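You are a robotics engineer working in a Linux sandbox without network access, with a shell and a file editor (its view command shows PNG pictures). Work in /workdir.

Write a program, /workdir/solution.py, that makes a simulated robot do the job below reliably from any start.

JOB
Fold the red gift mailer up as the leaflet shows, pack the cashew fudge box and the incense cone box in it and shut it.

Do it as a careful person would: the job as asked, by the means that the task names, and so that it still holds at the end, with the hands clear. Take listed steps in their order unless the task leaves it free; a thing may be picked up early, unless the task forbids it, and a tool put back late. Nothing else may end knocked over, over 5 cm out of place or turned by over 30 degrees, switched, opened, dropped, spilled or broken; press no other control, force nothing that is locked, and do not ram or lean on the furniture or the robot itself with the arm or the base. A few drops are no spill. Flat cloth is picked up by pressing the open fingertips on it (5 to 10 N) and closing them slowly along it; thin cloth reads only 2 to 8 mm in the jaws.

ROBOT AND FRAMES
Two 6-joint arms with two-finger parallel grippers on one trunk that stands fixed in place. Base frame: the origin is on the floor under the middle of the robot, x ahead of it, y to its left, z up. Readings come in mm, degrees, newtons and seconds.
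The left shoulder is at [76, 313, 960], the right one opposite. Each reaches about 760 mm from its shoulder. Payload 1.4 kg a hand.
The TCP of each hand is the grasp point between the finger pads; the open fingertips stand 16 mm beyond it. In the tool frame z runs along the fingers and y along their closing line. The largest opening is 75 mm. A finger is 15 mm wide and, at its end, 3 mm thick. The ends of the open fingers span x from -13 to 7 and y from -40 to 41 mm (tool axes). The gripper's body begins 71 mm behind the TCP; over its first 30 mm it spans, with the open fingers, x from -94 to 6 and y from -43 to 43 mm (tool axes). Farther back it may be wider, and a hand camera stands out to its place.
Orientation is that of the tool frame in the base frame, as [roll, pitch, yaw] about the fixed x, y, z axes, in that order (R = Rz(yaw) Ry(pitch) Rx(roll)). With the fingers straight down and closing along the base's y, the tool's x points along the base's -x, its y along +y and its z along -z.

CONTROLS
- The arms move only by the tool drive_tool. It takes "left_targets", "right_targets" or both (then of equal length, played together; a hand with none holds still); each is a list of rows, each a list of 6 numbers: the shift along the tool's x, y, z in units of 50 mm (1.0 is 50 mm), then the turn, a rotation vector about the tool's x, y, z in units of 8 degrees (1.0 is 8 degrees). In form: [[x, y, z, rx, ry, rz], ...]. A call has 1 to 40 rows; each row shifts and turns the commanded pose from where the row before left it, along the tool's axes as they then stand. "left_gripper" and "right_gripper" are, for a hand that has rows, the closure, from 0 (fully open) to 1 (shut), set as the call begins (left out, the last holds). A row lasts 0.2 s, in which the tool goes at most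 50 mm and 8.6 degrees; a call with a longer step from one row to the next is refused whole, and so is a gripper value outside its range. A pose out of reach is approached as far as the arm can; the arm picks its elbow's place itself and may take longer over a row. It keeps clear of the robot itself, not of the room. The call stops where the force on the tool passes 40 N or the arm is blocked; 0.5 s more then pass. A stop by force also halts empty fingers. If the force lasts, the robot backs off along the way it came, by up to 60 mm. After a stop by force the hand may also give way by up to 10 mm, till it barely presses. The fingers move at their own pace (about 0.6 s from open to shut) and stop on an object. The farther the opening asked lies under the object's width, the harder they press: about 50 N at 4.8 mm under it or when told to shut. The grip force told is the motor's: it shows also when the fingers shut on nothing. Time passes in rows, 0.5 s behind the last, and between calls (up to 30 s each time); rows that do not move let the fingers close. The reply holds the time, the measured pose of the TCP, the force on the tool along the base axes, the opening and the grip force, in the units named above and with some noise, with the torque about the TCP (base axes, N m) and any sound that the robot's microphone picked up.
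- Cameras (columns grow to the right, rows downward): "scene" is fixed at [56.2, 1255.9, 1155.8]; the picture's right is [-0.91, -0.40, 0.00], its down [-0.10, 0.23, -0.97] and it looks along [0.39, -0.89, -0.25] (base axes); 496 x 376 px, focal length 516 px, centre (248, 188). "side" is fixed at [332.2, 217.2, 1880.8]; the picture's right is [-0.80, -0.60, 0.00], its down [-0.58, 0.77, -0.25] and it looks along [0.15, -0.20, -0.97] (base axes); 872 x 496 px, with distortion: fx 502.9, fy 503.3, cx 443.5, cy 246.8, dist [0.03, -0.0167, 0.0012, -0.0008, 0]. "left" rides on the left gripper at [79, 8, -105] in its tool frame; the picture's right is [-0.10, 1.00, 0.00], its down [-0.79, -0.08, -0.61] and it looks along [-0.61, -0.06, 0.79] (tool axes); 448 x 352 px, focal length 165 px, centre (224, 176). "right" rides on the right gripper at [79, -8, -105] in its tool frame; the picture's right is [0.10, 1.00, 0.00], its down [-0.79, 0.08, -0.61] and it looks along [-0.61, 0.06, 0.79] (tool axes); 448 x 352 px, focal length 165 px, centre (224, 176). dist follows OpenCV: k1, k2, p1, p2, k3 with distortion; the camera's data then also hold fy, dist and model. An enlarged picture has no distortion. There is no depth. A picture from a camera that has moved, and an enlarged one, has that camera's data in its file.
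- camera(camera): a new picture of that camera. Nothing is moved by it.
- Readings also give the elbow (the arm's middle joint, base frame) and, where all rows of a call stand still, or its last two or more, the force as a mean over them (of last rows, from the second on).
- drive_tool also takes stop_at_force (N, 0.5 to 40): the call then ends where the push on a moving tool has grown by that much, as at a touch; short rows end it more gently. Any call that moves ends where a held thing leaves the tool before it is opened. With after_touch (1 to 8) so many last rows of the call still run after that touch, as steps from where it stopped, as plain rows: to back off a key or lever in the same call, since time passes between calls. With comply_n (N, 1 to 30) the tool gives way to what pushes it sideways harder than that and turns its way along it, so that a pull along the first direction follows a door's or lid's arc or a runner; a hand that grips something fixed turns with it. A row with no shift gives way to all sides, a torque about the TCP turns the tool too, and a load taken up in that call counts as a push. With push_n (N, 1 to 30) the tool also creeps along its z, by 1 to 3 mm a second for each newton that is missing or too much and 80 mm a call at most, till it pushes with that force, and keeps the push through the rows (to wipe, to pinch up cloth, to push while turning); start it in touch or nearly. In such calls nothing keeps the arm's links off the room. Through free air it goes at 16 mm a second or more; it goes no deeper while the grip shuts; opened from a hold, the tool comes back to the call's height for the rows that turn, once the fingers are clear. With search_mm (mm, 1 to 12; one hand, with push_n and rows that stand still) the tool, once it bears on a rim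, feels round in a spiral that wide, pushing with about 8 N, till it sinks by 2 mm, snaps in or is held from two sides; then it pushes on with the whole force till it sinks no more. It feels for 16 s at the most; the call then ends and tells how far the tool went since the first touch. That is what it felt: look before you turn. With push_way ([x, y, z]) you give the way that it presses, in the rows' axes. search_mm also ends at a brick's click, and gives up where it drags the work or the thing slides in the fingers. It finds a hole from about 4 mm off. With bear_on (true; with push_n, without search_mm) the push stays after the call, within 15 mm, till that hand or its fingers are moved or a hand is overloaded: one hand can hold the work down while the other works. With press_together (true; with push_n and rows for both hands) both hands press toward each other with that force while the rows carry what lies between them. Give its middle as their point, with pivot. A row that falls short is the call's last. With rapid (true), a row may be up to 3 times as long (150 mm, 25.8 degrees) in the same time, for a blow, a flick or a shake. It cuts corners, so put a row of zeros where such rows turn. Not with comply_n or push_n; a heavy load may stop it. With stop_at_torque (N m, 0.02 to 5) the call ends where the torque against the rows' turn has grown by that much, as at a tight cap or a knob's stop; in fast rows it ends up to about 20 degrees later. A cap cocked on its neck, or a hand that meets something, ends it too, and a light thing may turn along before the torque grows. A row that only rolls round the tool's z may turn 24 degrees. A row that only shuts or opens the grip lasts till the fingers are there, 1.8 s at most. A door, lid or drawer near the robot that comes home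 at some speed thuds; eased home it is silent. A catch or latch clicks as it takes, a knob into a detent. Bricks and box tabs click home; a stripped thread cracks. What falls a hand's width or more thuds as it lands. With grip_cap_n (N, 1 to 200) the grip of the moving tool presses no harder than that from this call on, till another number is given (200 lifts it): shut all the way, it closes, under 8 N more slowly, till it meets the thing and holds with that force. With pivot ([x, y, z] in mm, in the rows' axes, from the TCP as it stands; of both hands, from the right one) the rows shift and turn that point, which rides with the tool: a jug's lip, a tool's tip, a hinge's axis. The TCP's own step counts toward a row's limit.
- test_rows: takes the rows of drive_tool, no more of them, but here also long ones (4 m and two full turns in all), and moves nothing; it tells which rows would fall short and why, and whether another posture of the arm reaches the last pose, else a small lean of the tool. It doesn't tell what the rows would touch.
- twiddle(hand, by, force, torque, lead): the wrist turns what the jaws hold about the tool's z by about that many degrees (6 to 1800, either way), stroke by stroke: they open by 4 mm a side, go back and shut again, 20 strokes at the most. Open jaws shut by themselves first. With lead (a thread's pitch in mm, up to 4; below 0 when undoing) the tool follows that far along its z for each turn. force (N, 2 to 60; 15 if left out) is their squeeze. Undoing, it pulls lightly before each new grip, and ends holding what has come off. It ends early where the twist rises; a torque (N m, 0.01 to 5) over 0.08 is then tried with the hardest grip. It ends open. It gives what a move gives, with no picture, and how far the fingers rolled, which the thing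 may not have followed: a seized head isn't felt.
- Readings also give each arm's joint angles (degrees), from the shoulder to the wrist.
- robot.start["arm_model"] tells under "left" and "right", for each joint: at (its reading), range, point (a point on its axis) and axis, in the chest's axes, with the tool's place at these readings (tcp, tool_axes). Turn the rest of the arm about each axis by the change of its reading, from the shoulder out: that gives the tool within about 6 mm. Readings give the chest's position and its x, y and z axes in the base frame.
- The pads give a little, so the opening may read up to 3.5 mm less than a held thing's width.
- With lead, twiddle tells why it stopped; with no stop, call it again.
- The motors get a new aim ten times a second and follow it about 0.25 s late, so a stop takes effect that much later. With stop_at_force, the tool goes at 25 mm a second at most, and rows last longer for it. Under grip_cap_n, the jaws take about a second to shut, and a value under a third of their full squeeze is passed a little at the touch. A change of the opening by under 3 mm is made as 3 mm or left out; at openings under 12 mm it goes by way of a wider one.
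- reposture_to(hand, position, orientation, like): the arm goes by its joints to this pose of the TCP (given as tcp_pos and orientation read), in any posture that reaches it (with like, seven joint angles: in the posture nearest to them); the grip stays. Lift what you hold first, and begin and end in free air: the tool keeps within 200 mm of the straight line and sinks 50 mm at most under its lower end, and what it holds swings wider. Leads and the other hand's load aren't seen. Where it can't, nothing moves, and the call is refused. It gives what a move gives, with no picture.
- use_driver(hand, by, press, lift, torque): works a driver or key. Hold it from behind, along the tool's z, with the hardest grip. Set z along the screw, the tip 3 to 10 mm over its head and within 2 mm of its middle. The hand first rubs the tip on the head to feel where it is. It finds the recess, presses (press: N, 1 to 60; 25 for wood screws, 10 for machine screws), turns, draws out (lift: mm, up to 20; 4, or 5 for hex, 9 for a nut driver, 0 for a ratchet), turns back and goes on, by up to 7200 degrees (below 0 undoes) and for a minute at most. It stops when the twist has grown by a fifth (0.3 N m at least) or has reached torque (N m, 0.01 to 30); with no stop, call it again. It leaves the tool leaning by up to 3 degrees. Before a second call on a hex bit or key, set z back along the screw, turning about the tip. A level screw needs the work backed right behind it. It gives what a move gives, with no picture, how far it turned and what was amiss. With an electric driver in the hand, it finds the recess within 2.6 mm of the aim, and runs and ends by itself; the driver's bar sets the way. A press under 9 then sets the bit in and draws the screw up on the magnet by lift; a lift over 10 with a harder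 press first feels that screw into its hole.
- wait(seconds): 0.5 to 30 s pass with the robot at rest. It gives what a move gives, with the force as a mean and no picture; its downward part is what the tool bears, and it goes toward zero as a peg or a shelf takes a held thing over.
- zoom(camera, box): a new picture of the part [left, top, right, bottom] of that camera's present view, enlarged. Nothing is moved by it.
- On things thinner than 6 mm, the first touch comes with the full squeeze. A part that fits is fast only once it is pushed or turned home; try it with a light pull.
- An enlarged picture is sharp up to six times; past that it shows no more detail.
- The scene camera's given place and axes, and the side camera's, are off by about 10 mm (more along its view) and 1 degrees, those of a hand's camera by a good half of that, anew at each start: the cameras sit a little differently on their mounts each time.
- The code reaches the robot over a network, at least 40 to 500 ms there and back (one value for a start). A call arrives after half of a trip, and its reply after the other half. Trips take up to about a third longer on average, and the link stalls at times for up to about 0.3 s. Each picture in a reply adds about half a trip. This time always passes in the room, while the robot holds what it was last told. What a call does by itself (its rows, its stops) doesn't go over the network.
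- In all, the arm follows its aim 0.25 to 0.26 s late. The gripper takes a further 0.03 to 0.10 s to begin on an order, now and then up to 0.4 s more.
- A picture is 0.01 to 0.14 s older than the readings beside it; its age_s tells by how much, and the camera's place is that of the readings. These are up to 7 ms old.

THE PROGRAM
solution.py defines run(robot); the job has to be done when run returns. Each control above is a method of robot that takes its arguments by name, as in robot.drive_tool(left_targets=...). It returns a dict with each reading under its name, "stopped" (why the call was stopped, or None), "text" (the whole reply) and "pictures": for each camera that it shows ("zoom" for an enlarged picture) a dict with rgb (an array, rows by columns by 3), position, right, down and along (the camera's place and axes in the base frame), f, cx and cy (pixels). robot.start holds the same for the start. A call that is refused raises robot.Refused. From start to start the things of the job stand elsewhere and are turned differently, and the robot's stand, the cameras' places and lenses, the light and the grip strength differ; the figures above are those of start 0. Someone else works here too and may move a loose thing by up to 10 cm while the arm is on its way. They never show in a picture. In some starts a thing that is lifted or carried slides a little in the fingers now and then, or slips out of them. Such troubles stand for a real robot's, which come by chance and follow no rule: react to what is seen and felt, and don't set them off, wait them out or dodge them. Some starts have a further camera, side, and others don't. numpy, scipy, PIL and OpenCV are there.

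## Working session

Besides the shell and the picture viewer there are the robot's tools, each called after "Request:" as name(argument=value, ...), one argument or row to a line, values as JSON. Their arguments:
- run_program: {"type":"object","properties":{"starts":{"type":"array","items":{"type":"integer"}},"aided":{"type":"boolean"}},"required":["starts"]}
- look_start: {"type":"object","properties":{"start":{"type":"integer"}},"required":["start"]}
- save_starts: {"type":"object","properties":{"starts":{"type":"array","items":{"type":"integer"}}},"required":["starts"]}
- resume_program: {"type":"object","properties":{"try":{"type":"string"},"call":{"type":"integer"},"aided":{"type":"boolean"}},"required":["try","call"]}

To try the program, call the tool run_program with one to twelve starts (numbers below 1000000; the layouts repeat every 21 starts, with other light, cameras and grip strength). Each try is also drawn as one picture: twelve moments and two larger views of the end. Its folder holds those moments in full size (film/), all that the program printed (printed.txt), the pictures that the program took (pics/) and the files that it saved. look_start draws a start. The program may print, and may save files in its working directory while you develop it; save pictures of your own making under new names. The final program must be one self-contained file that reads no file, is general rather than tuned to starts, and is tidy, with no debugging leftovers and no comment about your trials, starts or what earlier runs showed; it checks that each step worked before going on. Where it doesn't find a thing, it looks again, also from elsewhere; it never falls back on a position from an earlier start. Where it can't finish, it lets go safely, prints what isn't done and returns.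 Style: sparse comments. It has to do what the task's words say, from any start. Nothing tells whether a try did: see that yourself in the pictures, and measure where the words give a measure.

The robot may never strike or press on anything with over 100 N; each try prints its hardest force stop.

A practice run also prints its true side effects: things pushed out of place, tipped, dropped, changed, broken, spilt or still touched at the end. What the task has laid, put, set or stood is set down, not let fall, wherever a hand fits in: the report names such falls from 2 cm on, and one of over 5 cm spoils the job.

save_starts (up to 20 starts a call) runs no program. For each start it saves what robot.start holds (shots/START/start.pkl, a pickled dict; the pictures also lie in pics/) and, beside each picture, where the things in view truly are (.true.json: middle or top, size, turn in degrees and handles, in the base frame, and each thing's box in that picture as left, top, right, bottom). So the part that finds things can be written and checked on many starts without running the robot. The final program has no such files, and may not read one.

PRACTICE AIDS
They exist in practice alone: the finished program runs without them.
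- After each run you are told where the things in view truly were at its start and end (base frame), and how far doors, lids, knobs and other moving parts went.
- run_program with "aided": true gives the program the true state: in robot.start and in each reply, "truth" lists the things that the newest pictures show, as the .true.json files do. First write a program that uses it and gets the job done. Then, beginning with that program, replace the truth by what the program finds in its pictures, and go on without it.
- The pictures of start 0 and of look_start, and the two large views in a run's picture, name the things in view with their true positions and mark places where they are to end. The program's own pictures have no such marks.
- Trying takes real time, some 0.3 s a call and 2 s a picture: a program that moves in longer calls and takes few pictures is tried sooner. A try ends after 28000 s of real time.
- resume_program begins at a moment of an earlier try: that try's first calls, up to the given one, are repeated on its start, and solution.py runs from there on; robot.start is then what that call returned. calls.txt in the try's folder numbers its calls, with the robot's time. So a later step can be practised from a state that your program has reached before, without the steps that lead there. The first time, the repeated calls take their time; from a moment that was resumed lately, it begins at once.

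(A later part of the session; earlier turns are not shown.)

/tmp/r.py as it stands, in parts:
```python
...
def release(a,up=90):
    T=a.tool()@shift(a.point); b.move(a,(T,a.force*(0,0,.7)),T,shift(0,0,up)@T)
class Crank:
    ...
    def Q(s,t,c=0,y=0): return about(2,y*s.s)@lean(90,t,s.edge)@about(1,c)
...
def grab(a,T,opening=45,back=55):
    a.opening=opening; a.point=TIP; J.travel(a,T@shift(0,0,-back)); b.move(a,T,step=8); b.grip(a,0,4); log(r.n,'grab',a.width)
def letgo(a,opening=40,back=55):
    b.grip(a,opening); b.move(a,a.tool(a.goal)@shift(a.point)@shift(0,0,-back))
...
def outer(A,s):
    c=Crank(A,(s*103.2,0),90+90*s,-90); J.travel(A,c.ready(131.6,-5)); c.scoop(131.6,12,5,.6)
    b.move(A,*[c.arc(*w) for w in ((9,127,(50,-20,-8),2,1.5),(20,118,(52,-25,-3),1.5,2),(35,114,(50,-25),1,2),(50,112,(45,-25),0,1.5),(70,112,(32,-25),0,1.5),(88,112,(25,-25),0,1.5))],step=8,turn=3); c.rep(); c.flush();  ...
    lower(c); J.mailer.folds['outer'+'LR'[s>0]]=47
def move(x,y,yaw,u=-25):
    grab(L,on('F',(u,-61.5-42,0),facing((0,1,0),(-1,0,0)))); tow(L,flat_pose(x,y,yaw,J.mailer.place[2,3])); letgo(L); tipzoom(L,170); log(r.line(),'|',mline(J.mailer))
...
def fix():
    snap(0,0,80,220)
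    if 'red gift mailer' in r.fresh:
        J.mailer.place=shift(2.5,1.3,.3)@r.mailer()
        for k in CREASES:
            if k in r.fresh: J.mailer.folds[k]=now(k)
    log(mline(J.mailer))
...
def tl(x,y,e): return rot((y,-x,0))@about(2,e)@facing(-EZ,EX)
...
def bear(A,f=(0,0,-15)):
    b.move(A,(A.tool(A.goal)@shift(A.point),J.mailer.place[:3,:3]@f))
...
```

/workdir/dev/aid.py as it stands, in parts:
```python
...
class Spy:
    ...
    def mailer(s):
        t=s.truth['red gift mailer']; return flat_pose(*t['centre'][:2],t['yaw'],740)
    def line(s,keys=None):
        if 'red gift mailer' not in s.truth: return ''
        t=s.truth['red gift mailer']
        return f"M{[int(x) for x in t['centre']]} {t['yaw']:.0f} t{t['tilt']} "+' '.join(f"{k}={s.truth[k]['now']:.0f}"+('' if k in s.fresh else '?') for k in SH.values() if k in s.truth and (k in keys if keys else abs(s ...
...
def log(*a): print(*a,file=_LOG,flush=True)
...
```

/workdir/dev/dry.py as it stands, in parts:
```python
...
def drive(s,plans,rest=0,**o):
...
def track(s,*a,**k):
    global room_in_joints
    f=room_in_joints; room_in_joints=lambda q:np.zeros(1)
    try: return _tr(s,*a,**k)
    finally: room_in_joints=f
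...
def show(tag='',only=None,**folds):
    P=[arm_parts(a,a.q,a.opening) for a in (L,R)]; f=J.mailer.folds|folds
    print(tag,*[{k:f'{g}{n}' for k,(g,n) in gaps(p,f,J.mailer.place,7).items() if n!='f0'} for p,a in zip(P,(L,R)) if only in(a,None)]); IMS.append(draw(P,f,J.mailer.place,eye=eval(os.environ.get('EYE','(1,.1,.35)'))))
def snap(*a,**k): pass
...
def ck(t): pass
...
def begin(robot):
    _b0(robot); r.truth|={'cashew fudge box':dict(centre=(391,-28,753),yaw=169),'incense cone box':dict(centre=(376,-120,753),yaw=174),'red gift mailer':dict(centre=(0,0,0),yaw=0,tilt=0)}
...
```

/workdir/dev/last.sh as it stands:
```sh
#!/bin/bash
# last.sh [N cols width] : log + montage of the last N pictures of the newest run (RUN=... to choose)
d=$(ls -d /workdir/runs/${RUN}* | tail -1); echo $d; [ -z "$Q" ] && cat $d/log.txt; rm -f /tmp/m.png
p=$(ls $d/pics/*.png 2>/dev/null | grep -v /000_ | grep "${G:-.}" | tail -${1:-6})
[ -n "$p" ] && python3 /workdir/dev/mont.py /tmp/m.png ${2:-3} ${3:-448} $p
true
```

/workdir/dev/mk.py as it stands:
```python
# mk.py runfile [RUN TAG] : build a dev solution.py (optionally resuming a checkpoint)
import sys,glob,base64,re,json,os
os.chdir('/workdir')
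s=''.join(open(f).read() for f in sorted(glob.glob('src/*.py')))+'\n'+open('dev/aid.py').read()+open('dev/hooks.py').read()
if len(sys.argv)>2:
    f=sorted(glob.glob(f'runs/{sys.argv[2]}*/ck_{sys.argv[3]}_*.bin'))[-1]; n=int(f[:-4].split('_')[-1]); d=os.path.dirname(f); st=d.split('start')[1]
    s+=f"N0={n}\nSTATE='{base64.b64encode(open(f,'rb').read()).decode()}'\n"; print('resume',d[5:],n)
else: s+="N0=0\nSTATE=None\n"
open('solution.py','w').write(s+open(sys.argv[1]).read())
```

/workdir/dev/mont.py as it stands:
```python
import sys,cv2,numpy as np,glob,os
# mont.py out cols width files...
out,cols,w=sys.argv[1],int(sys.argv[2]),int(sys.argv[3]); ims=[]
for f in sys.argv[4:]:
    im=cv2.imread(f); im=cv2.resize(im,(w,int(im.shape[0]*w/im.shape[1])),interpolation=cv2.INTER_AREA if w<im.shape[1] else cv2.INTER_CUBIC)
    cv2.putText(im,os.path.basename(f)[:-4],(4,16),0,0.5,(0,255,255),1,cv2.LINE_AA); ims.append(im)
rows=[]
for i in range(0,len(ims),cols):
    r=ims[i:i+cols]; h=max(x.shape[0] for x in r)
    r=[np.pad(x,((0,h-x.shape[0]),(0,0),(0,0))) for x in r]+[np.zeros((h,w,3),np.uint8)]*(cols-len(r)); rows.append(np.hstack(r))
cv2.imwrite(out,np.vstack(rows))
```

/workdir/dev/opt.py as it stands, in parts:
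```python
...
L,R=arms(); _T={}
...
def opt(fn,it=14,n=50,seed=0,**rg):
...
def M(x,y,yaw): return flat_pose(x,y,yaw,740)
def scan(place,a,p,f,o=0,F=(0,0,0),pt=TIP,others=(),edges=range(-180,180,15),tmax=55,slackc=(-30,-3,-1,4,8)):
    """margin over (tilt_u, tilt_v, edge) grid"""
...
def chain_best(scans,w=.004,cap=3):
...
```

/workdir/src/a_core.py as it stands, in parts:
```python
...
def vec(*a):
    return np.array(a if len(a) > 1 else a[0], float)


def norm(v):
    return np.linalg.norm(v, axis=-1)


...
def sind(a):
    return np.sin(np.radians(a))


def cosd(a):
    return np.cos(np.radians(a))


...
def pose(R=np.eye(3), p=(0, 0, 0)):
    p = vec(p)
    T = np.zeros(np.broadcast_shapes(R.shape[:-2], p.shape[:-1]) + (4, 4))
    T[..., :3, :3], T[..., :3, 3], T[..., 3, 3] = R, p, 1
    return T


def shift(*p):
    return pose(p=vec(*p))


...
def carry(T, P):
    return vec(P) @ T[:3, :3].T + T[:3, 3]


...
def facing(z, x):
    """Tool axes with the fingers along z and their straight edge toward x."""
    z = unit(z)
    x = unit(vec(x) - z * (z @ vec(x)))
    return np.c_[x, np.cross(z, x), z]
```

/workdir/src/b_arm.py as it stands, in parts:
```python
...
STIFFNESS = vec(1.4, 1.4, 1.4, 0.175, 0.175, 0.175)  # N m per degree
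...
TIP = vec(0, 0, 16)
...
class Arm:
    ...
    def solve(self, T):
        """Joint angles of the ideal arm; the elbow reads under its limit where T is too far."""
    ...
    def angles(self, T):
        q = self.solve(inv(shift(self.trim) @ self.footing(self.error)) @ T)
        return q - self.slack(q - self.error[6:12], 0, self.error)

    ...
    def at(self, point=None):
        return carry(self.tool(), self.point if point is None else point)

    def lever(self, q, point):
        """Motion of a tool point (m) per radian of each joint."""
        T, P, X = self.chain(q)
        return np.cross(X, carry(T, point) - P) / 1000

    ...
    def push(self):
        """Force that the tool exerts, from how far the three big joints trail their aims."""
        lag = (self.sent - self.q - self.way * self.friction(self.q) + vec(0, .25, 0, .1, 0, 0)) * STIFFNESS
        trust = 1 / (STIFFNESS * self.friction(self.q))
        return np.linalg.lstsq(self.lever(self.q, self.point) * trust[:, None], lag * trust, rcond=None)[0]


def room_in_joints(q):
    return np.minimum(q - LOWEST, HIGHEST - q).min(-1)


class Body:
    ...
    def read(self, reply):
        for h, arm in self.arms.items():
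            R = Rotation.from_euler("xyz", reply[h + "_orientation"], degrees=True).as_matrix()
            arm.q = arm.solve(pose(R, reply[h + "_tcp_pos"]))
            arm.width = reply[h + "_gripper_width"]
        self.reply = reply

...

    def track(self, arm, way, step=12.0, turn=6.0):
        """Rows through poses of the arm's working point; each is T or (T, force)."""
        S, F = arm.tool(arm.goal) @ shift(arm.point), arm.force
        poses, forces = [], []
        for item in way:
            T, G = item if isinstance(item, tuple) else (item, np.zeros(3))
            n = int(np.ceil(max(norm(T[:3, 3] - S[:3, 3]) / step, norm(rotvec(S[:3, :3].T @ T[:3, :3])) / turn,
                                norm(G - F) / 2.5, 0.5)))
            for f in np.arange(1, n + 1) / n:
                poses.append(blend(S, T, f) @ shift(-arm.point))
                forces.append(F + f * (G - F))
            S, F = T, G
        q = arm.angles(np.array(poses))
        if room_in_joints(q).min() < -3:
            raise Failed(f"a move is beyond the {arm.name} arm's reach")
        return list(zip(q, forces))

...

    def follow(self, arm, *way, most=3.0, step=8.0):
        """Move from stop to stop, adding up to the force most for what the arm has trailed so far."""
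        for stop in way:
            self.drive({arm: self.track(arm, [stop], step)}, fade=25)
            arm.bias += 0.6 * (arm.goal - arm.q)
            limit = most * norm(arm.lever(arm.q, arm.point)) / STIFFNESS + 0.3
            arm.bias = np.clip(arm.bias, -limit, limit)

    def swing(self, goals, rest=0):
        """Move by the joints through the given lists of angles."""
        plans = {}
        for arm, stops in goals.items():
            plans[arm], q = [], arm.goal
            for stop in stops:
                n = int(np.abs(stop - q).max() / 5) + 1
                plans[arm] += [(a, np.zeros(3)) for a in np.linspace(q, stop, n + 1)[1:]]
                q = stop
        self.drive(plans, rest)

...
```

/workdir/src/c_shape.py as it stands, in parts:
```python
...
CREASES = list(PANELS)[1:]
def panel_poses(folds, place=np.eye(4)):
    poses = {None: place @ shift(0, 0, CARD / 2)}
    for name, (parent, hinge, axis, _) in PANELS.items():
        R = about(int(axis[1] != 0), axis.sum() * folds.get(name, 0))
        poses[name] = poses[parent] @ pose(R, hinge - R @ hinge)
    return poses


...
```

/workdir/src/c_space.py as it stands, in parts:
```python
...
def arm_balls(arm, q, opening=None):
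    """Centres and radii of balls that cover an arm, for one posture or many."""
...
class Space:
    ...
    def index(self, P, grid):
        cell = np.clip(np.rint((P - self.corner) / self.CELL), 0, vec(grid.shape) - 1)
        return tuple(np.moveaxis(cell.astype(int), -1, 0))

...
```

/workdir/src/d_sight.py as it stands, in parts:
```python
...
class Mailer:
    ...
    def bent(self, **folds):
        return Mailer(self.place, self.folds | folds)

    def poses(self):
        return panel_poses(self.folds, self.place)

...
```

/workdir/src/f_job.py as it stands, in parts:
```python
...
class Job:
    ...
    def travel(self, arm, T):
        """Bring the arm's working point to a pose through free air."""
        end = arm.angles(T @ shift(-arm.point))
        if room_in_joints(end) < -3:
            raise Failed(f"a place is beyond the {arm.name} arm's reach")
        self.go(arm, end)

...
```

Request:
resume_program(
  try="073_start28",
  call=366,
  aided=true,
)

```text
start 28: the program ran to its end; ended at 822 s after 59 calls; force stops 0; side effects: gift box front is still touched; picture: runs/074_start28/film.png
truly, at the start (base frame, mm): red gift mailer middle [498.0, 224.0, 741.0], turned -60.0 degrees; cashew fudge box middle [391.0, -28.0, 753.0], turned 169.0 degrees; red gift mailer inside top [502.0, 226.0, 743.0], turned -60.0 degrees; incense cone box middle [376.0, -120.0, 752.0], turned 174.0 degrees; red gift mailer left front ear middle [355.0, 288.0, 741.0], turned to -0.0 degrees (shut 90.0, open 0.0); red gift mailer front wall middle [418.0, 177.0, 741.0], turned to 0.0 degrees (shut 90.0, open 0.0); red gift mailer left outer wall middle [431.0, 341.0, 741.0], turned to 0.0 degrees (shut 90.0, open 0.0); red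 gift mailer left wall top middle [413.0, 371.0, 741.0], turned to 0.0 degrees (shut 90.0, open 0.0); red gift mailer left inner wall middle [396.0, 400.0, 741.0], turned to 0.0 degrees (shut 90.0, open 0.0); red gift mailer left back ear middle [514.0, 380.0, 741.0], turned to 0.0 degrees (shut 90.0, open 0.0); red gift mailer right front ear middle [483.0, 67.0, 741.0], turned to -0.0 degrees (shut 90.0, open 0.0); red gift mailer back wall middle [579.0, 270.0, 741.0], turned to -0.0 degrees (shut 90.0, open 0.0); red gift mailer right outer wall middle [566.0, 107.0, 741.0], turned to 0.0 degrees (shut 90.0, open 0.0); red gift mailer right wall top middle [583.0, 77.0, 741.0], turned to 0.0 degrees (shut 90.0, open 0.0); gold gift tray middle [384.0, -72.0, 746.0], turned 171.0 degrees; red gift mailer left lid wing middle [601.0, 416.0, 741.0], turned to 0.0 degrees (shut 90.0, open 0.0)
truly, at the end (base frame, mm): red gift mailer middle [410.0, 198.0, 741.0], turned -92.0 degrees; cashew fudge box middle [440.0, 194.0, 752.0], turned -90.0 degrees; red gift mailer inside top [414.0, 198.0, 743.0], turned -92.0 degrees; incense cone box middle [381.0, 199.0, 751.0], turned -91.0 degrees; red gift mailer right lid wing middle [448.0, 106.0, 866.0], turned to 93.6 degrees (shut 90.0, open 0.0); red gift mailer front wall middle [349.0, 200.0, 773.0], turned to 90.7 degrees (shut 90.0, open 0.0); red gift mailer left inner wall middle [414.0, 294.0, 775.0], turned to 98.3 degrees (shut 90.0, open 0.0); red gift mailer left wall top middle [414.0, 298.0, 805.0], turned to 80.9 degrees (shut 90.0, open 0.0); red gift mailer left outer wall middle [414.0, 301.0, 773.0], turned to 89.6 degrees (shut 90.0, open 0.0); red gift mailer right wall top middle [407.0, 98.0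, 805.0], turned to 80.6 degrees (shut 90.0, open 0.0); red gift mailer left back ear middle [448.0, 297.0, 772.0], turned to 89.5 degrees (shut 90.0, open 0.0); red gift mailer left lid wing middle [455.0, 287.0, 866.0], turned to 92.3 degrees (shut 90.0, open 0.0); red gift mailer right outer wall middle [406.0, 94.0, 773.0], turned to 89.6 degrees (shut 90.0, open 0.0); red gift mailer right inner wall middle [407.0, 101.0, 775.0], turned to 98.7 degrees (shut 90.0, open 0.0); red gift mailer back wall middle [472.0, 196.0, 773.0], turned to 89.1 degrees (shut 90.0, open 0.0); red gift mailer lid middle [475.0, 195.0, 864.0], turned to -1.5 degrees (shut 90.0, open 0.0)
truly, parts that move: red gift mailer left front ear turns from 90 (shut) to 0 (open) degrees: -0 at the start, -0 to 89.6 on the way, 89.6 at the end; red gift mailer front wall turns from 90 (shut) to 0 (open) degrees: 0 at the start, 0 to 91.1 on the way, 90.7 at the end; red gift mailer left outer wall turns from 90 (shut) to 0 (open) degrees: 0 at the start, 0 to 89.6 on the way, 89.6 at the end; red gift mailer left wall top turns from 90 (shut) to 0 (open) degrees: 0 at the start, 0 to 80.9 on the way, 80.9 at the end; red gift mailer left inner wall turns from 90 (shut) to 0 (open) degrees: 0 at the start, 0 to 98.5 on the way, 98.3 at the end; red gift mailer left back ear turns from 90 (shut) to 0 (open) degrees: 0 at the start, 0 to 89.6 on the way, 89.5 at the end; red gift mailer right front ear turns from 90 (shut) to 0 (open) degrees: -0 at the start, -0 to -0 on the way, -0 at the end; red gift mailer back wall turns from 90 (shut) to 0 (open) degrees: -0 at the start, -0 to 91.2 on the way, 89.1 at the end
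```

```bash
cd /workdir; G=zoom dev/last.sh 8 4 300 | grep -v ' tip \| snap ' | cut -c1-90
```

```text
/workdir/runs/074_start28
[ 0.1  4.5 -1.4  2.6  1.5  1.2]
wingL (21,1,-74) (28,-6,-74) (27,-6,-64) (28,-0,-52) (27,8,-41) (25,18,-30) (25,29,-15) (2
-30.0 -30/38/-1:0.9 M[417, 193, 742] -81 t0 B=90 lid=-0 wingL=1
0.0 -8/39/-1:0.8 M[417, 193, 742] -81 t0 B=91 lid=2 wingL=5
15.0 15/38/2:2.1 M[414, 194, 742] -80 t0 B=91 lid=7 wingL=12
30.0 40/39/1:3.0 M[413, 194, 742] -79 t0 B=91 lid=9 wingL=35
45.0 50/43/1:2.7 M[413, 194, 742] -79 t0 B=91 lid=8 wingL=49
60.0 59/41/0:3.4 M[413, 194, 742] -79 t0 B=91 lid=5 wingL=63
75.0 75/36/-1:2.7 M[413, 194, 742] -79 t0 B=91 lid=4 wingL=86
90.0 92/38/1:2.8 M[413, 194, 742] -79 t0 B=91? lid=2 wingL=104
105.0 110/38/3:2.2 M[413, 194, 741] -79 t0 B=91? lid=0 wingL=121
120.0 123/38/3:2.4 M[413, 194, 741] -79 t0 B=91? lid=-1 wingL=131
135.0 135/37/1:3.0 M[413, 194, 741] -79 t0 B=91? lid=-2 wingL=140
150.0 156/34/2:1.7 M[413, 194, 741] -79 t0 B=88 lid=-4 wingL=154
165.0 168/34/1:2.9 M[413, 194, 741] -79 t0 B=88 lid=-5 wingL=161
M[413, 194, 741] -79 t0 B=87 lid=-6 wingL=171
M[413, 194, 741] -79 t0 B=89 lid=-2 wingL=92
== ck wingL 391 91s
[415.5 195.3 740.3] -79.0 F=91 B=90 earFL=90 earBL=90 wingL=92 outerL=90 topL=81 innerL=98
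399 grab 2.6
== ck P6 401 135s
wingR (-42,-8,-151) (-45,-17,-148) (-37,-7,-150) (-32,0,-150) (-27,9,-148) (-27,22,-141) (
-30.0 -28/38/3:1.2 M[412, 198, 741] -91 t0 B=89? lid=-1? wingR=1
0.0 -6/39/1:1.5 M[412, 198, 742] -91 t0 B=89? lid=-1? wingR=2
15.0 21/40/1:2.1 M[410, 197, 742] -92 t0 B=91 lid=-1? wingR=11
30.0 40/42/2:3.4 M[410, 197, 742] -92 t0 B=91? lid=6 wingR=34
45.0 45/35/-4:4.1 M[410, 197, 742] -92 t0 B=91? lid=6 wingR=38
60.0 49/33/-3:5.5 M[410, 197, 742] -92 t0 B=91? lid=6 wingR=43
75.0 56/28/-2:6.3 M[410, 197, 742] -92 t0 B=91? lid=6 wingR=53
90.0 61/24/3:8.2 M[410, 197, 742] -92 t0 B=91? lid=6 wingR=61
105.0 107/49/6:3.3 M[410, 198, 742] -92 t0 B=91? lid=1 wingR=119
120.0 123/53/0:2.3 M[410, 198, 741] -92 t0 B=91? lid=-3 wingR=127
135.0 137/42/-4:3.3 M[410, 198, 741] -92 t0 B=91? lid=-4 wingR=139
150.0 143/33/6:5.0 M[410, 198, 741] -92 t0 B=88 lid=-4 wingR=145
165.0 168/35/-1:5.7 M[410, 198, 741] -92 t0 B=87? lid=-5 wingR=167
M[410, 198, 741] -92 t0 B=87 lid=-8 wingR=172
M[410, 198, 742] -92 t0 B=89 lid=-8? wingR=94
== ck wingR 425 240s
```

View /tmp/m.png

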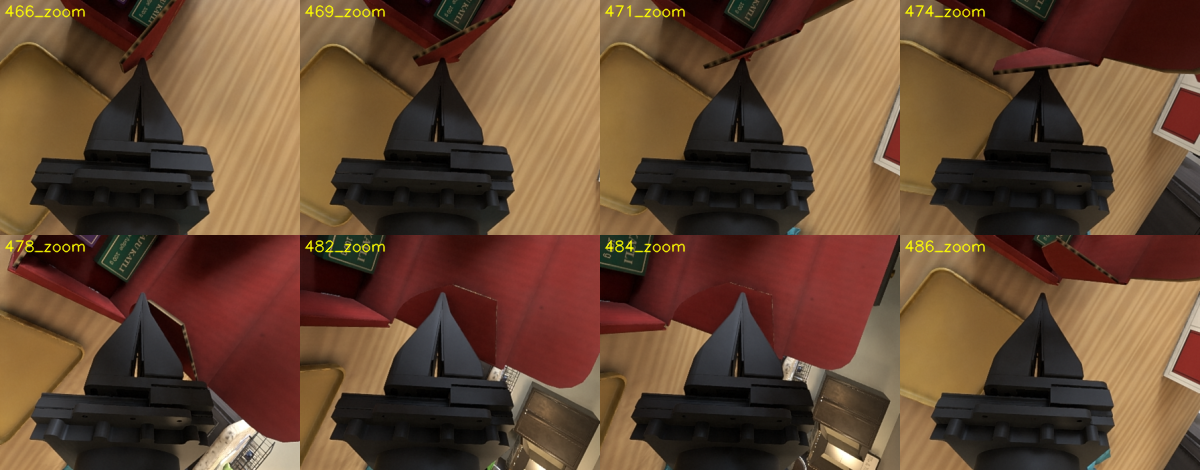

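```bash
cd /workdir
cat >> dev/y1.py <<'E'
def lidrep(tag,A=None):
    if A: r.zoom(camera=A.name,box=[74,100,374,336])
    else: snap(0,0,90,150)
    log(r.n,tag,r.line(['F','B','lid','tuck','wingL','wingR']),*[(J.mailer.place[:3,:3].T@a.push()).round() for a in(L,R)])
def tuck(top=80,al=75):
    T=lambda t:J.mailer.bent(tuck=t).poses()['tuck']@pose(facing((-sind(al),-cosd(al),0),(cosd(al),-sind(al),0)),(58,244+26,0)); F=lambda *f:J.mailer.place[:3,:3]@f
    grab(R,T(0),45,60); b.move(R,(T(0),F(0,0,-8)),(T(25),F(0,2.5,-8)),turn=4); lidrep(25); b.move(R,(T(50),F(0,1.5,-8)),(T(top),F(0,1.5,-8)),turn=4); lidrep(top); show('tuck',R,tuck=top)
    b.move(R,(T(60),F(0,.5,-6)),T(42)); J.mailer.folds['tuck']=42; letgo(R,30,60); lidrep('free')
def shut():
    L.opening=R.opening=0; L.point=R.point=TIP; Q=J.mailer.place[:3,:3]
    def onT(th,t,f=0,off=0):
        P=J.mailer.bent(lid=th,tuck=t).poses()['tuck']; return pose(Q@tl(15,np.interp(th+t,(40,90,130,180),(-5,8,22,48)),180),carry(P,(-40,244+37,-2.5-off))),P[:3,2]*f
    def onL(th,f=0,off=0,s=60):
        P=J.mailer.bent(lid=th).poses()['lid']; return pose(Q@tl(-45,np.interp(th,(0,60),(-20,-5)),-135),carry(P,(55,124.6+s,-4-off))),P[:3,2]*f
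    t0=J.mailer.folds['tuck']; J.travel(R,onL(0,0,18)[0]); J.travel(L,onT(0,t0,0,25)[0]); show('pre')
    b.follow(L,*[onT(3,t,np.interp(t,(t0,80),(0,4))) for t in np.linspace(t0,120,6)]); lidrep('t120'); show('t120',lid=3,tuck=120); ck('t120')
    for th in(10,20,30,40,50,58,66):
        b.drive({L:b.track(L,[onT(th,118,4)],8),R:b.track(R,[onL(th,np.interp(th,(0,20,35),(0,6,4)))],4)},fade=25)
        for A in(L,R): A.bias=np.clip(A.bias+.6*(A.goal-A.q),*np.outer((-1,1),3*norm(A.lever(A.q,A.point))/STIFFNESS+.3))
        lidrep(th)
        if th in(30,66): show(th,lid=th,tuck=118)
    ck('in'); b.drive({L:b.track(L,[onT(68,105,2),onT(66,100,0,25)],6),R:b.track(R,[onL(72,5)],1)}); lidrep('off')
    b.move(L,shift(0,0,60)@onT(66,100,0,25)[0])
    for f in(8,16,25): b.move(R,onL(90,f),step=4,rest=1); lidrep(f)
    b.move(R,onL(90),onL(90,0,60)); lidrep('end')
E
cat dev/y1.py > /tmp/r.py; cat >> /tmp/r.py <<'E'
def run(robot):
    begin(robot); bear(L,(0,0,0)); letgo(L); fix(); J.travel(L,J.at((-130,-40,200),tl(15,10,180))); tuck(); fix(); ck('tuck'); shut(); ck('shut')
E
python3 dev/mk.py /tmp/r.py 074 wingR; python3 dev/dry.py
```

```text
resume 074_start28 425
go:957<travel:950<run:1428 room 2 l6 | arms 137 f2 BEAM | table 139 f2
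tuck {}Traceback (most recent call last):
  File "/workdir/dev/dry.py", line 49, in <module>
    try: run(Fake()); print('dry ok')
         ~~~^^^^^^^^
  File "solution", line 1428, in run
  File "solution", line 1416, in shut
  File "solution", line 949, in travel
Failed: a place is beyond the right arm's reach
```

```bash
cd /workdir; cat > /tmp/s.py <<'E'
exec(open('/workdir/dev/opt.py').read())
f={k:90 for k in CREASES}
for pl in((415,200,-92),(390,180,-100)):
  place=M(*pl); print(pl); S=[]; S2=[]
  for th,t in((0,42),(3,90),(3,120),(30,118),(66,118),(90,90)):
    g=f|dict(lid=th,tuck=t); P=panel_poses(g); pL=carry(P['tuck'],(-40,281,-3)) if th<90 else vec(-40,-90,140); q=L.angles(place@pose(tl(15,np.interp(th+t,(40,90,130,180),(-5,8,22,48)),180),pL)@shift(-TIP)); print('%d'%room_in_joints(q),end=' ')
    S.append(scan(place,R,carry(P['lid'],(60,184,-4-18*(th==0))),g,others=[arm_balls(L,q,0)],tmax=65)); S2.append(scan(place,L,pL,g,tmax=60))
  print(chain_best(S)); print(chain_best(S2))
E
python3 /tmp/s.py
```

```text
(415, 200, -92)
-2 27 34 27 -2 0 (-50,-5,-150):3 (-60,-20,-150):0 (-60,-20,-150):0 (-40,-10,-150):5 (-30,-5,-135):8 (-25,-5,-135):7
(0,10,-180):4 (0,10,-180):11 (0,15,-180):10 (0,20,-180):8 (0,30,-180):3 (0,15,-180):28
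(390, 180, -100)
-1 27 29 24 -5 -2 (-40,-20,-150):3 (-35,-25,-150):2 (-35,-25,-150):2 (-25,-15,-135):6 (-20,-10,-135):10 (-15,-10,-135):8
(0,10,-180):4 (0,10,-180):11 (0,15,-180):10 (0,20,-180):8 (0,30,-180):3 (0,15,-180):24
```

```bash
cd /workdir; for f in dev/y1.py /tmp/r.py; do sed -i 's/tl(15,np.interp(th+t,(40,90,130,180),(-5,8,22,48)),180)/tl(8,np.interp(th+t,(40,90,130,180),(6,10,18,32)),180)/; s/tl(-45,np.interp(th,(0,60),(-20,-5)),-135),carry(P,(55,/tl(np.interp(th,(0,60),(-55,-38)),np.interp(th,(0,60),(-12,-3)),-155),carry(P,(60,/; s/J.at((-130,-40,200),tl(15,10,180))/J.at((-130,-10,180),tl(15,15,180))/' $f; done; python3 dev/mk.py /tmp/r.py 074 wingR; python3 dev/dry.py
```

```text
resume 074_start28 425
tuck {}
go:957<travel:950<shut:1416<run:1428 room 2 l6 | arms 61 f2 cam | table 77 f2
pre {} {}
t120 {} {}
30 {} {}
shut:1419<run:1428 room 2 r6 | arms 45 plate cam | table 89 f2
shut:1419<run:1428 room 2 r6 | arms 47 plate cam | table 87 f2
shut:1419<run:1428 room 2 r6 | arms 48 j5 cam | table 82 f2
66 {} {}
shut:1423<run:1428 room 2 r6 | arms 48 j5 cam | table 76 f2
shut:1425<run:1428 room 1 r6 | arms 44 plate cam | table 58 f2
shut:1425<run:1428 room 1 r6 | arms 48 f2 cam | table 58 f2
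shut:1425<run:1428 LAG right [-0.  8.  7. 16. 15. -2.] 183 33
shut:1425<run:1428 room 1 r6 | arms 48 f2 cam | table 58 f2
shut:1426<run:1428 room 1 r6 | arms 38 plate cam | table 58 f2
dry ok
```

```bash
cd /workdir; for f in dev/y1.py /tmp/r.py; do sed -i 's/(-12,-3)),-155)/(-12,-3)),np.interp(th,(0,60),(-150,-140)))/; s/for f in(8,16,25)/for f in(7,13,20)/' $f; done; python3 dev/mk.py /tmp/r.py 074 wingR; python3 dev/dry.py | grep -v '{}'
```

```text
resume 074_start28 425
go:957<travel:950<shut:1416<run:1428 room 2 l6 | arms 62 f2 cam | table 77 f2
dry ok
```

Request:
resume_program(
  try="074_start28",
  call=425,
  aided=true,
)

```text
start 28: the program ran to its end; ended at 894 s after 51 calls; force stops 0; side effects: none; picture: runs/075_start28/film.png
truly, at the start (base frame, mm): red gift mailer middle [498.0, 224.0, 741.0], turned -60.0 degrees; cashew fudge box middle [391.0, -28.0, 753.0], turned 169.0 degrees; red gift mailer inside top [502.0, 226.0, 743.0], turned -60.0 degrees; incense cone box middle [376.0, -120.0, 752.0], turned 174.0 degrees; red gift mailer left front ear middle [355.0, 288.0, 741.0], turned to -0.0 degrees (shut 90.0, open 0.0); red gift mailer front wall middle [418.0, 177.0, 741.0], turned to 0.0 degrees (shut 90.0, open 0.0); red gift mailer left outer wall middle [431.0, 341.0, 741.0], turned to 0.0 degrees (shut 90.0, open 0.0); red gift mailer left wall top middle [413.0, 371.0, 741.0], turned to 0.0 degrees (shut 90.0, open 0.0); red gift mailer left inner wall middle [396.0, 400.0, 741.0], turned to 0.0 degrees (shut 90.0, open 0.0); red gift mailer left back ear middle [514.0, 380.0, 741.0], turned to 0.0 degrees (shut 90.0, open 0.0); red gift mailer right front ear middle [483.0, 67.0, 741.0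], turned to -0.0 degrees (shut 90.0, open 0.0); red gift mailer back wall middle [579.0, 270.0, 741.0], turned to -0.0 degrees (shut 90.0, open 0.0); red gift mailer right outer wall middle [566.0, 107.0, 741.0], turned to 0.0 degrees (shut 90.0, open 0.0); red gift mailer right wall top middle [583.0, 77.0, 741.0], turned to 0.0 degrees (shut 90.0, open 0.0); gold gift tray middle [384.0, -72.0, 746.0], turned 171.0 degrees; red gift mailer left lid wing middle [601.0, 416.0, 741.0], turned to 0.0 degrees (shut 90.0, open 0.0)
truly, at the end (base frame, mm): red gift mailer middle [362.0, 210.0, 741.0], turned -110.0 degrees; cashew fudge box middle [391.0, 198.0, 752.0], turned -107.0 degrees; red gift mailer inside top [366.0, 208.0, 743.0], turned -110.0 degrees; incense cone box middle [335.0, 220.0, 751.0], turned -108.0 degrees; red gift mailer right lid wing middle [354.0, 117.0, 858.0], turned to 93.4 degrees (shut 90.0, open 0.0); red gift mailer tuck flap middle [367.0, 208.0, 923.0], turned to 71.6 degrees (shut 90.0, open 0.0); red gift mailer lid middle [406.0, 194.0, 863.0], turned to 12.0 degrees (shut 90.0, open 0.0); red gift mailer right wall top middle [328.0, 116.0, 805.0], turned to 80.6 degrees (shut 90.0, open 0.0); red gift mailer left lid wing middle [415.0, 288.0, 858.0], turned to 92.1 degrees (shut 90.0, open 0.0); red gift mailer back wall middle [420.0, 189.0, 773.0], turned to 91.2 degrees (shut 90.0, open 0.0); red gift mailer front wall middle [305.0, 231.0, 773.0], turned to 90.6 degrees (shut 90.0, open 0.0); red gift mailer right inner wall middle [330.0, 119.0, 775.0], turned to 98.6 degrees (shut 90.0, open 0.0); red gift mailer left wall top middle [397.0, 304.0, 805.0], turned to 81.0 degrees (shut 90.0, open 0.0); red gift mailer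 right outer wall middle [327.0, 112.0, 773.0], turned to 89.6 degrees (shut 90.0, open 0.0); red gift mailer left inner wall middle [395.0, 300.0, 775.0], turned to 98.3 degrees (shut 90.0, open 0.0); red gift mailer left outer wall middle [398.0, 307.0, 773.0], turned to 89.6 degrees (shut 90.0, open 0.0)
truly, parts that move: red gift mailer left front ear turns from 90 (shut) to 0 (open) degrees: -0 at the start, -0 to -0 on the way, -0 at the end; red gift mailer front wall turns from 90 (shut) to 0 (open) degrees: 0 at the start, 0 to 91.1 on the way, 90.6 at the end; red gift mailer left outer wall turns from 90 (shut) to 0 (open) degrees: 0 at the start, 0 to 89.6 on the way, 89.6 at the end; red gift mailer left wall top turns from 90 (shut) to 0 (open) degrees: 0 at the start, 0 to 81 on the way, 81 at the end; red gift mailer left inner wall turns from 90 (shut) to 0 (open) degrees: 0 at the start, 0 to 98.3 on the way, 98.3 at the end; red gift mailer left back ear turns from 90 (shut) to 0 (open) degrees: 0 at the start, 0 to 89.6 on the way, 89.6 at the end; red gift mailer right front ear turns from 90 (shut) to 0 (open) degrees: -0 at the start, -0 to -0 on the way, -0 at the end; red gift mailer back wall turns from 90 (shut) to 0 (open) degrees: -0 at the start, -0 to 91.2 on the way, 91.2 at the end
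```

```bash
cd /workdir; G=zoom dev/last.sh 16 4 300 | grep -v ' tip \| snap ' | cut -c1-130
```

```text
/workdir/runs/075_start28
[412.5 199.3 740.3] -92.0 F=91 B=90 lid=-2 earFL=90 earBL=90 wingL=92 outerL=90 topL=81 innerL=98 earFR=90 earBR=90 wingR=94 outer
433 grab 2.2
435 25 M[410, 198, 742] -92 t0 F=91? B=89? lid=4 tuck=18 wingL=92 wingR=94 [ 0. -0.  1.] [-1.  3. -8.]
437 80 M[410, 198, 744] -91 t2 F=91? B=89? lid=3 tuck=78 wingL=92 wingR=94 [ 0. -0.  1.] [-2.  2. -8.]
441 free M[411, 198, 741] -91 t0 F=91? B=89? lid=-0 tuck=38 wingL=92 wingR=94 [ 0. -0.  1.] [ 1. -1.  0.]
[413.5 199.3 740.3] -91.0 F=91 B=90 tuck=38 earFL=90 earBL=90 wingL=92 outerL=90 topL=81 innerL=98 earFR=90 earBR=90 wingR=94 oute
== ck tuck 442 49s
451 t120 M[411, 198, 743] -91 t2 F=91? B=90 lid=2 tuck=107 wingL=92 wingR=94 [  1.   3. -10.] [-0.  1.  1.]
== ck t120 451 70s
453 10 M[409, 199, 741] -93 t0 F=91? B=91 lid=6 tuck=120 wingL=92 wingR=94 [  1.   2. -10.] [ 0. -3. -1.]
455 20 M[407, 200, 741] -96 t0 F=91 B=91 lid=24 tuck=123 wingL=92 wingR=94 [ 1.  3. -5.] [ 1. -3. -2.]
457 30 M[407, 200, 741] -96 t0 F=91 B=91 lid=26 tuck=126 wingL=92 wingR=94 [ 1.  3. -4.] [-0. -1. -2.]
459 40 M[406, 200, 741] -97 t0 F=91 B=91 lid=27 tuck=125 wingL=92 wingR=94 [ 1.  3. -3.] [ 0. -2. -2.]
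461 50 M[401, 200, 741] -99 t0 F=91 B=91 lid=20 tuck=96 wingL=92 wingR=94 [ 1.  3. -3.] [-0. -2. -3.]
463 58 M[389, 202, 741] -102 t0 F=91 B=91 lid=14 tuck=84 wingL=92 wingR=94 [ 0.  2. -2.] [ 0. -3. -2.]
465 66 M[380, 204, 741] -104 t0 F=91 B=91 lid=11 tuck=84 wingL=92 wingR=93 [ 0.  1. -0.] [ 0. -3. -2.]
== ck in 465 99s
467 off M[365, 207, 741] -109 t0 F=91 B=91 lid=13 tuck=72 wingL=92 wingR=93 [ 0. -0. -1.] [ 1. -2. -1.]
470 7 M[363, 209, 741] -110 t0 F=91 B=91 lid=12 tuck=72 wingL=92 wingR=93 [ 0.  1. -1.] [-1. -0. -4.]
472 13 M[363, 209, 742] -110 t0 F=91 B=91 lid=12 tuck=72 wingL=92 wingR=93 [ 0.  1. -1.] [ -0.  -0. -10.]
474 20 M[363, 209, 742] -110 t0 F=91 B=91 lid=12 tuck=72 wingL=92 wingR=93 [ 0.  1. -1.] [ -0.  -1. -18.]
476 end M[362, 210, 741] -110 t0 F=91 B=91 lid=12 tuck=72 wingL=92 wingR=93 [ 0.  1. -1.] [ 1. -1.  2.]
== ck shut 476 127s
```

View /tmp/m.png

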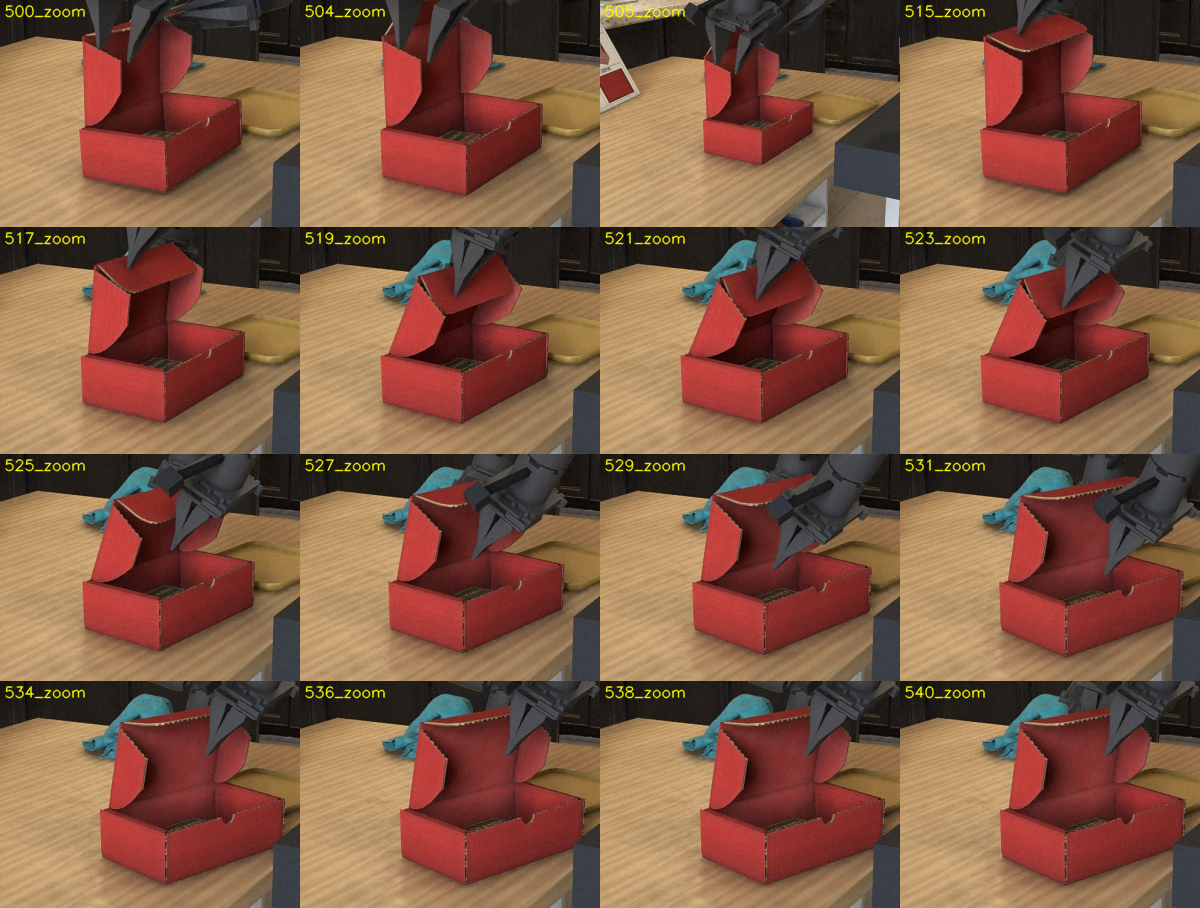

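```bash
cd /workdir
python3 - <<'E'
s=open('src/b_arm.py').read()
old=s[s.index('    def follow('):s.index('    def swing(')]
new='''    def pursue(self, stops, most=3.0, step=8.0):
        """Move each arm to its stop, then add up to the force most for what it has trailed."""
        plans = {arm: self.track(arm, [stop], step) for arm, stop in stops.items()}
        count = max(len(plan) for plan in plans.values())
        self.drive({arm: self.track(arm, [stop], step, rows=count) for arm, stop in stops.items()}, fade=25)
        for arm in stops:
            limit = most * norm(arm.lever(arm.q, arm.point)) / STIFFNESS + 0.3
            arm.bias = np.clip(arm.bias + 0.6 * (arm.goal - arm.q), -limit, limit)

    def follow(self, arm, *way, most=3.0, step=8.0):
        for stop in way:
            self.pursue({arm: stop}, most, step)

'''
s=s.replace(old,new).replace("def track(self, arm, way, step=12.0, turn=6.0):","def track(self, arm, way, step=12.0, turn=6.0, rows=1):").replace("norm(G - F) / 2.5, 0.5)))","norm(G - F) / 2.5, rows)))")
open('src/b_arm.py','w').write(s)
E
cat >> dev/y1.py <<'E'
def shut():
    L.opening=R.opening=0; L.point=R.point=TIP; Q=J.mailer.place[:3,:3]; rr=36
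    def onT(th,t,Mt=0,Ml=0,off=0):
        P=J.mailer.bent(lid=th,tuck=t).poses()['tuck']; a=rr*vec(cosd(th+t),sind(th+t)); f=-1000*np.linalg.solve([a,a+119.5*vec(cosd(th),sind(th))],(Mt,Ml))
        return pose(Q@tl(12,np.interp(th+t,(40,90,130,180),(6,10,18,32)),180),carry(P,(-12,244+rr,-2.5-off))),Q@(0,*f)
    def onL(th,f=(0,0),off=0,s=32):
        P=J.mailer.bent(lid=th).poses()['lid']; return pose(Q@tl(-52,-3,-150),carry(P,(15,124.6+s,-4-off))),Q@(0,*f)
    t0=J.mailer.folds['tuck']; J.travel(R,J.at((130,85,105),tl(-55,-10,-150))); J.travel(L,onT(0,t0,off=25)[0]); show('pre')
    b.follow(L,*[onT(3*(t>t0),t,np.interp(t,(t0,80),(0,.27)),.05*(t>t0)) for t in np.linspace(t0,122,6)]); lidrep('t120'); show('t120',lid=3,tuck=120)
    b.follow(L,onT(8,105,.19,.15),onT(18,95,.15,.3),onT(28,88,.12,.33),onT(40,85,.1,.25)); lidrep('l40'); ck('l40')
    b.move(R,onL(40,off=14),onL(40,(-.5,-1)))
    for th,t in((44,100),(48,113),(55,116),(61,116),(68,114)):
        w=onT(th,t,.27*(t-68)/54,.1); b.pursue({L:w,R:onL(th,(-w[1]@Q[:,1],-4))}); lidrep(th); show(th,lid=th,tuck=t)
    ck('in'); b.pursue({L:onT(70,100),R:onL(73,(-1,-10))},step=4); b.move(L,onT(66,100,off=25)); lidrep('off')
    H=tl(12,15,180); b.move(L,J.at((-12,-70,135),H),J.at((-12,-40,125),H),J.at((-12,-40,85),H,(0,0,-3)),step=8); lidrep('press')
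    b.move(R,onL(80),J.at((130,70,130),tl(-52,-3,-150)))
    for f in(7,14,24): b.move(L,J.at((-12,-45,66),H,(0,0,-f)),step=4,rest=1); lidrep(f)
    release(L); lidrep('end')
E
cat dev/y1.py > /tmp/r.py; cat >> /tmp/r.py <<'E'
def run(robot):
    begin(robot); shut(); ck('shut'); r.wait(seconds=5); lidrep('later')
E
python3 dev/mk.py /tmp/r.py 075 tuck; python3 dev/dry.py | grep -v '{} {}'
```

```text
resume 075_start28 442
go:962<travel:955<shut:1439<run:1451 room 2 l6 | arms 114 f2 cam | table 59 f2
shut:1442<run:1451 room 2 r6 | arms 15 plate cam | table 54 f2
pursue:341<shut:1444<run:1451 room 2 r6 | arms 15 plate cam | table 53 f2
44 {} {'lid': '-1plate', 'B': '1f2', 'earBR': '3f2', 'wingR': '-1plate', 'outerR': '0f2', 'topR': '3f2', 'innerR': '3f2'}
pursue:341<shut:1444<run:1451 room 1 r6 | arms 18 plate cam | table 52 f2
48 {} {'B': '-1f2', 'earBR': '1f2', 'wingR': '1f2', 'outerR': '-2f2', 'topR': '1f2', 'innerR': '1f2'}
pursue:341<shut:1444<run:1451 room 1 r6 | arms 25 plate cam | table 49 f2
55 {} {'lid': '-3f2', 'B': '-4f2', 'earBR': '-2f2', 'wingR': '-2f2', 'outerR': '-6f2', 'topR': '-3f2', 'innerR': '-3f2'}
pursue:341<shut:1444<run:1451 room 1 r6 | arms 34 plate cam | table 46 f2
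61 {} {'lid': '-5f2', 'B': '-6f2', 'earBR': '-4f2', 'wingR': '-4f2', 'outerR': '-5f2', 'topR': '-6f2', 'innerR': '-6f2'}
pursue:341<shut:1444<run:1451 room 1 r6 | arms 42 plate cam | table 43 f2
68 {} {'lid': '-7f2', 'B': '-7f2', 'earBR': '-7f2', 'wingR': '-7f2', 'outerR': '-5f2', 'topR': '-7f2', 'innerR': '-7f2'}
pursue:341<shut:1445<run:1451 room 1 r6 | arms 46 plate cam | table 41 f2
shut:1446<run:1451 room 16 l3 | arms -8 plate cam | table 41 f2
shut:1447<run:1451 room 1 r6 | arms -3 plate cam | table 37 f2
dry ok
```

```bash
cd /workdir; cat > /tmp/s.py <<'E'
exec(open('/workdir/dev/opt.py').read())
f={k:90 for k in CREASES}
def fn(x,y,yaw,lu,lv,le,ru,rv,re,d):
    S=[]
    for th,t in((40,85),(48,113),(68,114),(73,100)):
        g=f|dict(lid=th,tuck=t); P=panel_poses(g); pL=carry(P['tuck'],(20-d,280,-3)) if th<70 else carry(P['lid'],(-30,230,-3))
        S.append((g,[(L,pL,tl(lu,lv+np.interp(th+t,(125,180),(17,32))*(th<70)+20*(th>70),le),0,(0,4,-2)),(R,carry(P['lid'],(20,157,-4)),tl(ru,rv,re),0,(0,-4,-6))]))
    return M(x,y,yaw),S
for re in((-150,-90),(-90,-30),(-30,30)):
    opt(fn,it=10,n=36,x=415,y=200,yaw=-92,lu=(0,40),lv=(-5,15),le=(140,230),ru=(-55,-10),rv=(-25,10),re=re,d=25)
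E
python3 /tmp/s.py
```

```text
x=415 y=200 yaw=-92 lu=20 lv=-1 le=197 ru=-53 rv=-2 re=-93 d=25 | 0rcard27:6 2lcard7.5:6 1rcard27:8 2lJ3:9 2gap:11 0rJ3:11
x=415 y=200 yaw=-92 lu=0 lv=2 le=179 ru=-55 rv=-0 re=-47 d=25 | 0rcard6:9 1rcard6:11 2lcard10:11 2lJ3:12 2rcard6:12 3rcard6:13
x=415 y=200 yaw=-92 lu=7 lv=1 le=187 ru=-55 rv=-4 re=-28 d=25 | 2lcard7.5:8 0rcard14:9 2lJ3:11 0rJ3:11 1rcard6:11 1rJ3:13
```

```bash
cd /workdir; for f in dev/y1.py /tmp/r.py; do sed -i 's/tl(-52,-3,-150)/tl(-53,0,-55)/g; s/J.at((130,85,105),tl(-55,-10,-150))/J.at((130,85,115),tl(-53,0,-55))/' $f; done; python3 dev/mk.py /tmp/r.py 075 tuck; python3 dev/dry.py | grep -v '{} {}' | cut -c1-150
```

```text
resume 075_start28 442
go:962<travel:955<shut:1439<run:1451 room 2 l6 | arms 121 f2 plate | table 123 cam
dry ok
```

Request:
resume_program(
  try="075_start28",
  call=442,
  aided=true,
)

```text
start 28: the program ran to its end; ended at 908 s after 41 calls; force stops 0; side effects: none; picture: runs/076_start28/film.png
truly, at the start (base frame, mm): red gift mailer middle [498.0, 224.0, 741.0], turned -60.0 degrees; cashew fudge box middle [391.0, -28.0, 753.0], turned 169.0 degrees; red gift mailer inside top [502.0, 226.0, 743.0], turned -60.0 degrees; incense cone box middle [376.0, -120.0, 752.0], turned 174.0 degrees; red gift mailer left front ear middle [355.0, 288.0, 741.0], turned to -0.0 degrees (shut 90.0, open 0.0); red gift mailer front wall middle [418.0, 177.0, 741.0], turned to 0.0 degrees (shut 90.0, open 0.0); red gift mailer left outer wall middle [431.0, 341.0, 741.0], turned to 0.0 degrees (shut 90.0, open 0.0); red gift mailer left wall top middle [413.0, 371.0, 741.0], turned to 0.0 degrees (shut 90.0, open 0.0); red gift mailer left inner wall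 middle [396.0, 400.0, 741.0], turned to 0.0 degrees (shut 90.0, open 0.0); red gift mailer left back ear middle [514.0, 380.0, 741.0], turned to 0.0 degrees (shut 90.0, open 0.0); red gift mailer right front ear middle [483.0, 67.0, 741.0], turned to -0.0 degrees (shut 90.0, open 0.0); red gift mailer back wall middle [579.0, 270.0, 741.0], turned to -0.0 degrees (shut 90.0, open 0.0); red gift mailer right outer wall middle [566.0, 107.0, 741.0], turned to 0.0 degrees (shut 90.0, open 0.0); red gift mailer right wall top middle [583.0, 77.0, 741.0], turned to 0.0 degrees (shut 90.0, open 0.0); gold gift tray middle [384.0, -72.0, 746.0], turned 171.0 degrees; red gift mailer left lid wing middle [601.0, 416.0, 741.0], turned to 0.0 degrees (shut 90.0, open 0.0)
truly, at the end (base frame, mm): red gift mailer middle [305.0, 199.0, 741.0], turned -80.0 degrees; cashew fudge box middle [339.0, 202.0, 752.0], turned -80.0 degrees; red gift mailer inside top [309.0, 199.0, 743.0], turned -80.0 degrees; incense cone box middle [277.0, 193.0, 751.0], turned -79.0 degrees; red gift mailer lid middle [333.0, 204.0, 855.0], turned to 33.1 degrees (shut 90.0, open 0.0); red gift mailer tuck flap middle [275.0, 193.0, 914.0], turned to 38.0 degrees (shut 90.0, open 0.0); red gift mailer left lid wing middle [297.0, 290.0, 843.0], turned to 92.1 degrees (shut 90.0, open 0.0); red gift mailer right lid wing middle [330.0, 111.0, 843.0], turned to 93.4 degrees (shut 90.0, open 0.0); red gift mailer back wall middle [366.0, 210.0, 773.0], turned to 90.2 degrees (shut 90.0, open 0.0); red gift mailer left wall top middle [287.0, 297.0, 805.0], turned to 81.0 degrees (shut 90.0, open 0.0); red gift mailer right wall top middle [324.0, 100.0, 805.0], turned to 80.6 degrees (shut 90.0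, open 0.0); red gift mailer right back ear middle [357.0, 106.0, 772.0], turned to 89.6 degrees (shut 90.0, open 0.0); red gift mailer left inner wall middle [288.0, 294.0, 775.0], turned to 98.3 degrees (shut 90.0, open 0.0); red gift mailer left outer wall middle [286.0, 301.0, 773.0], turned to 89.6 degrees (shut 90.0, open 0.0); red gift mailer right inner wall middle [323.0, 104.0, 775.0], turned to 98.6 degrees (shut 90.0, open 0.0); red gift mailer front wall middle [245.0, 188.0, 773.0], turned to 90.6 degrees (shut 90.0, open 0.0)
truly, parts that move: red gift mailer left front ear turns from 90 (shut) to 0 (open) degrees: -0 at the start, -0 to -0 on the way, -0 at the end; red gift mailer front wall turns from 90 (shut) to 0 (open) degrees: 0 at the start, 0 to 90.7 on the way, 90.6 at the end; red gift mailer left outer wall turns from 90 (shut) to 0 (open) degrees: 0 at the start, 0 to 89.6 on the way, 89.6 at the end; red gift mailer left wall top turns from 90 (shut) to 0 (open) degrees: 0 at the start, 0 to 81 on the way, 81 at the end; red gift mailer left inner wall turns from 90 (shut) to 0 (open) degrees: 0 at the start, 0 to 98.3 on the way, 98.3 at the end; red gift mailer left back ear turns from 90 (shut) to 0 (open) degrees: 0 at the start, 0 to 89.6 on the way, 89.6 at the end; red gift mailer right front ear turns from 90 (shut) to 0 (open) degrees: -0 at the start, -0 to -0 on the way, -0 at the end; red gift mailer back wall turns from 90 (shut) to 0 (open) degrees: -0 at the start, -0 to 91.2 on the way, 90.2 at the end
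```

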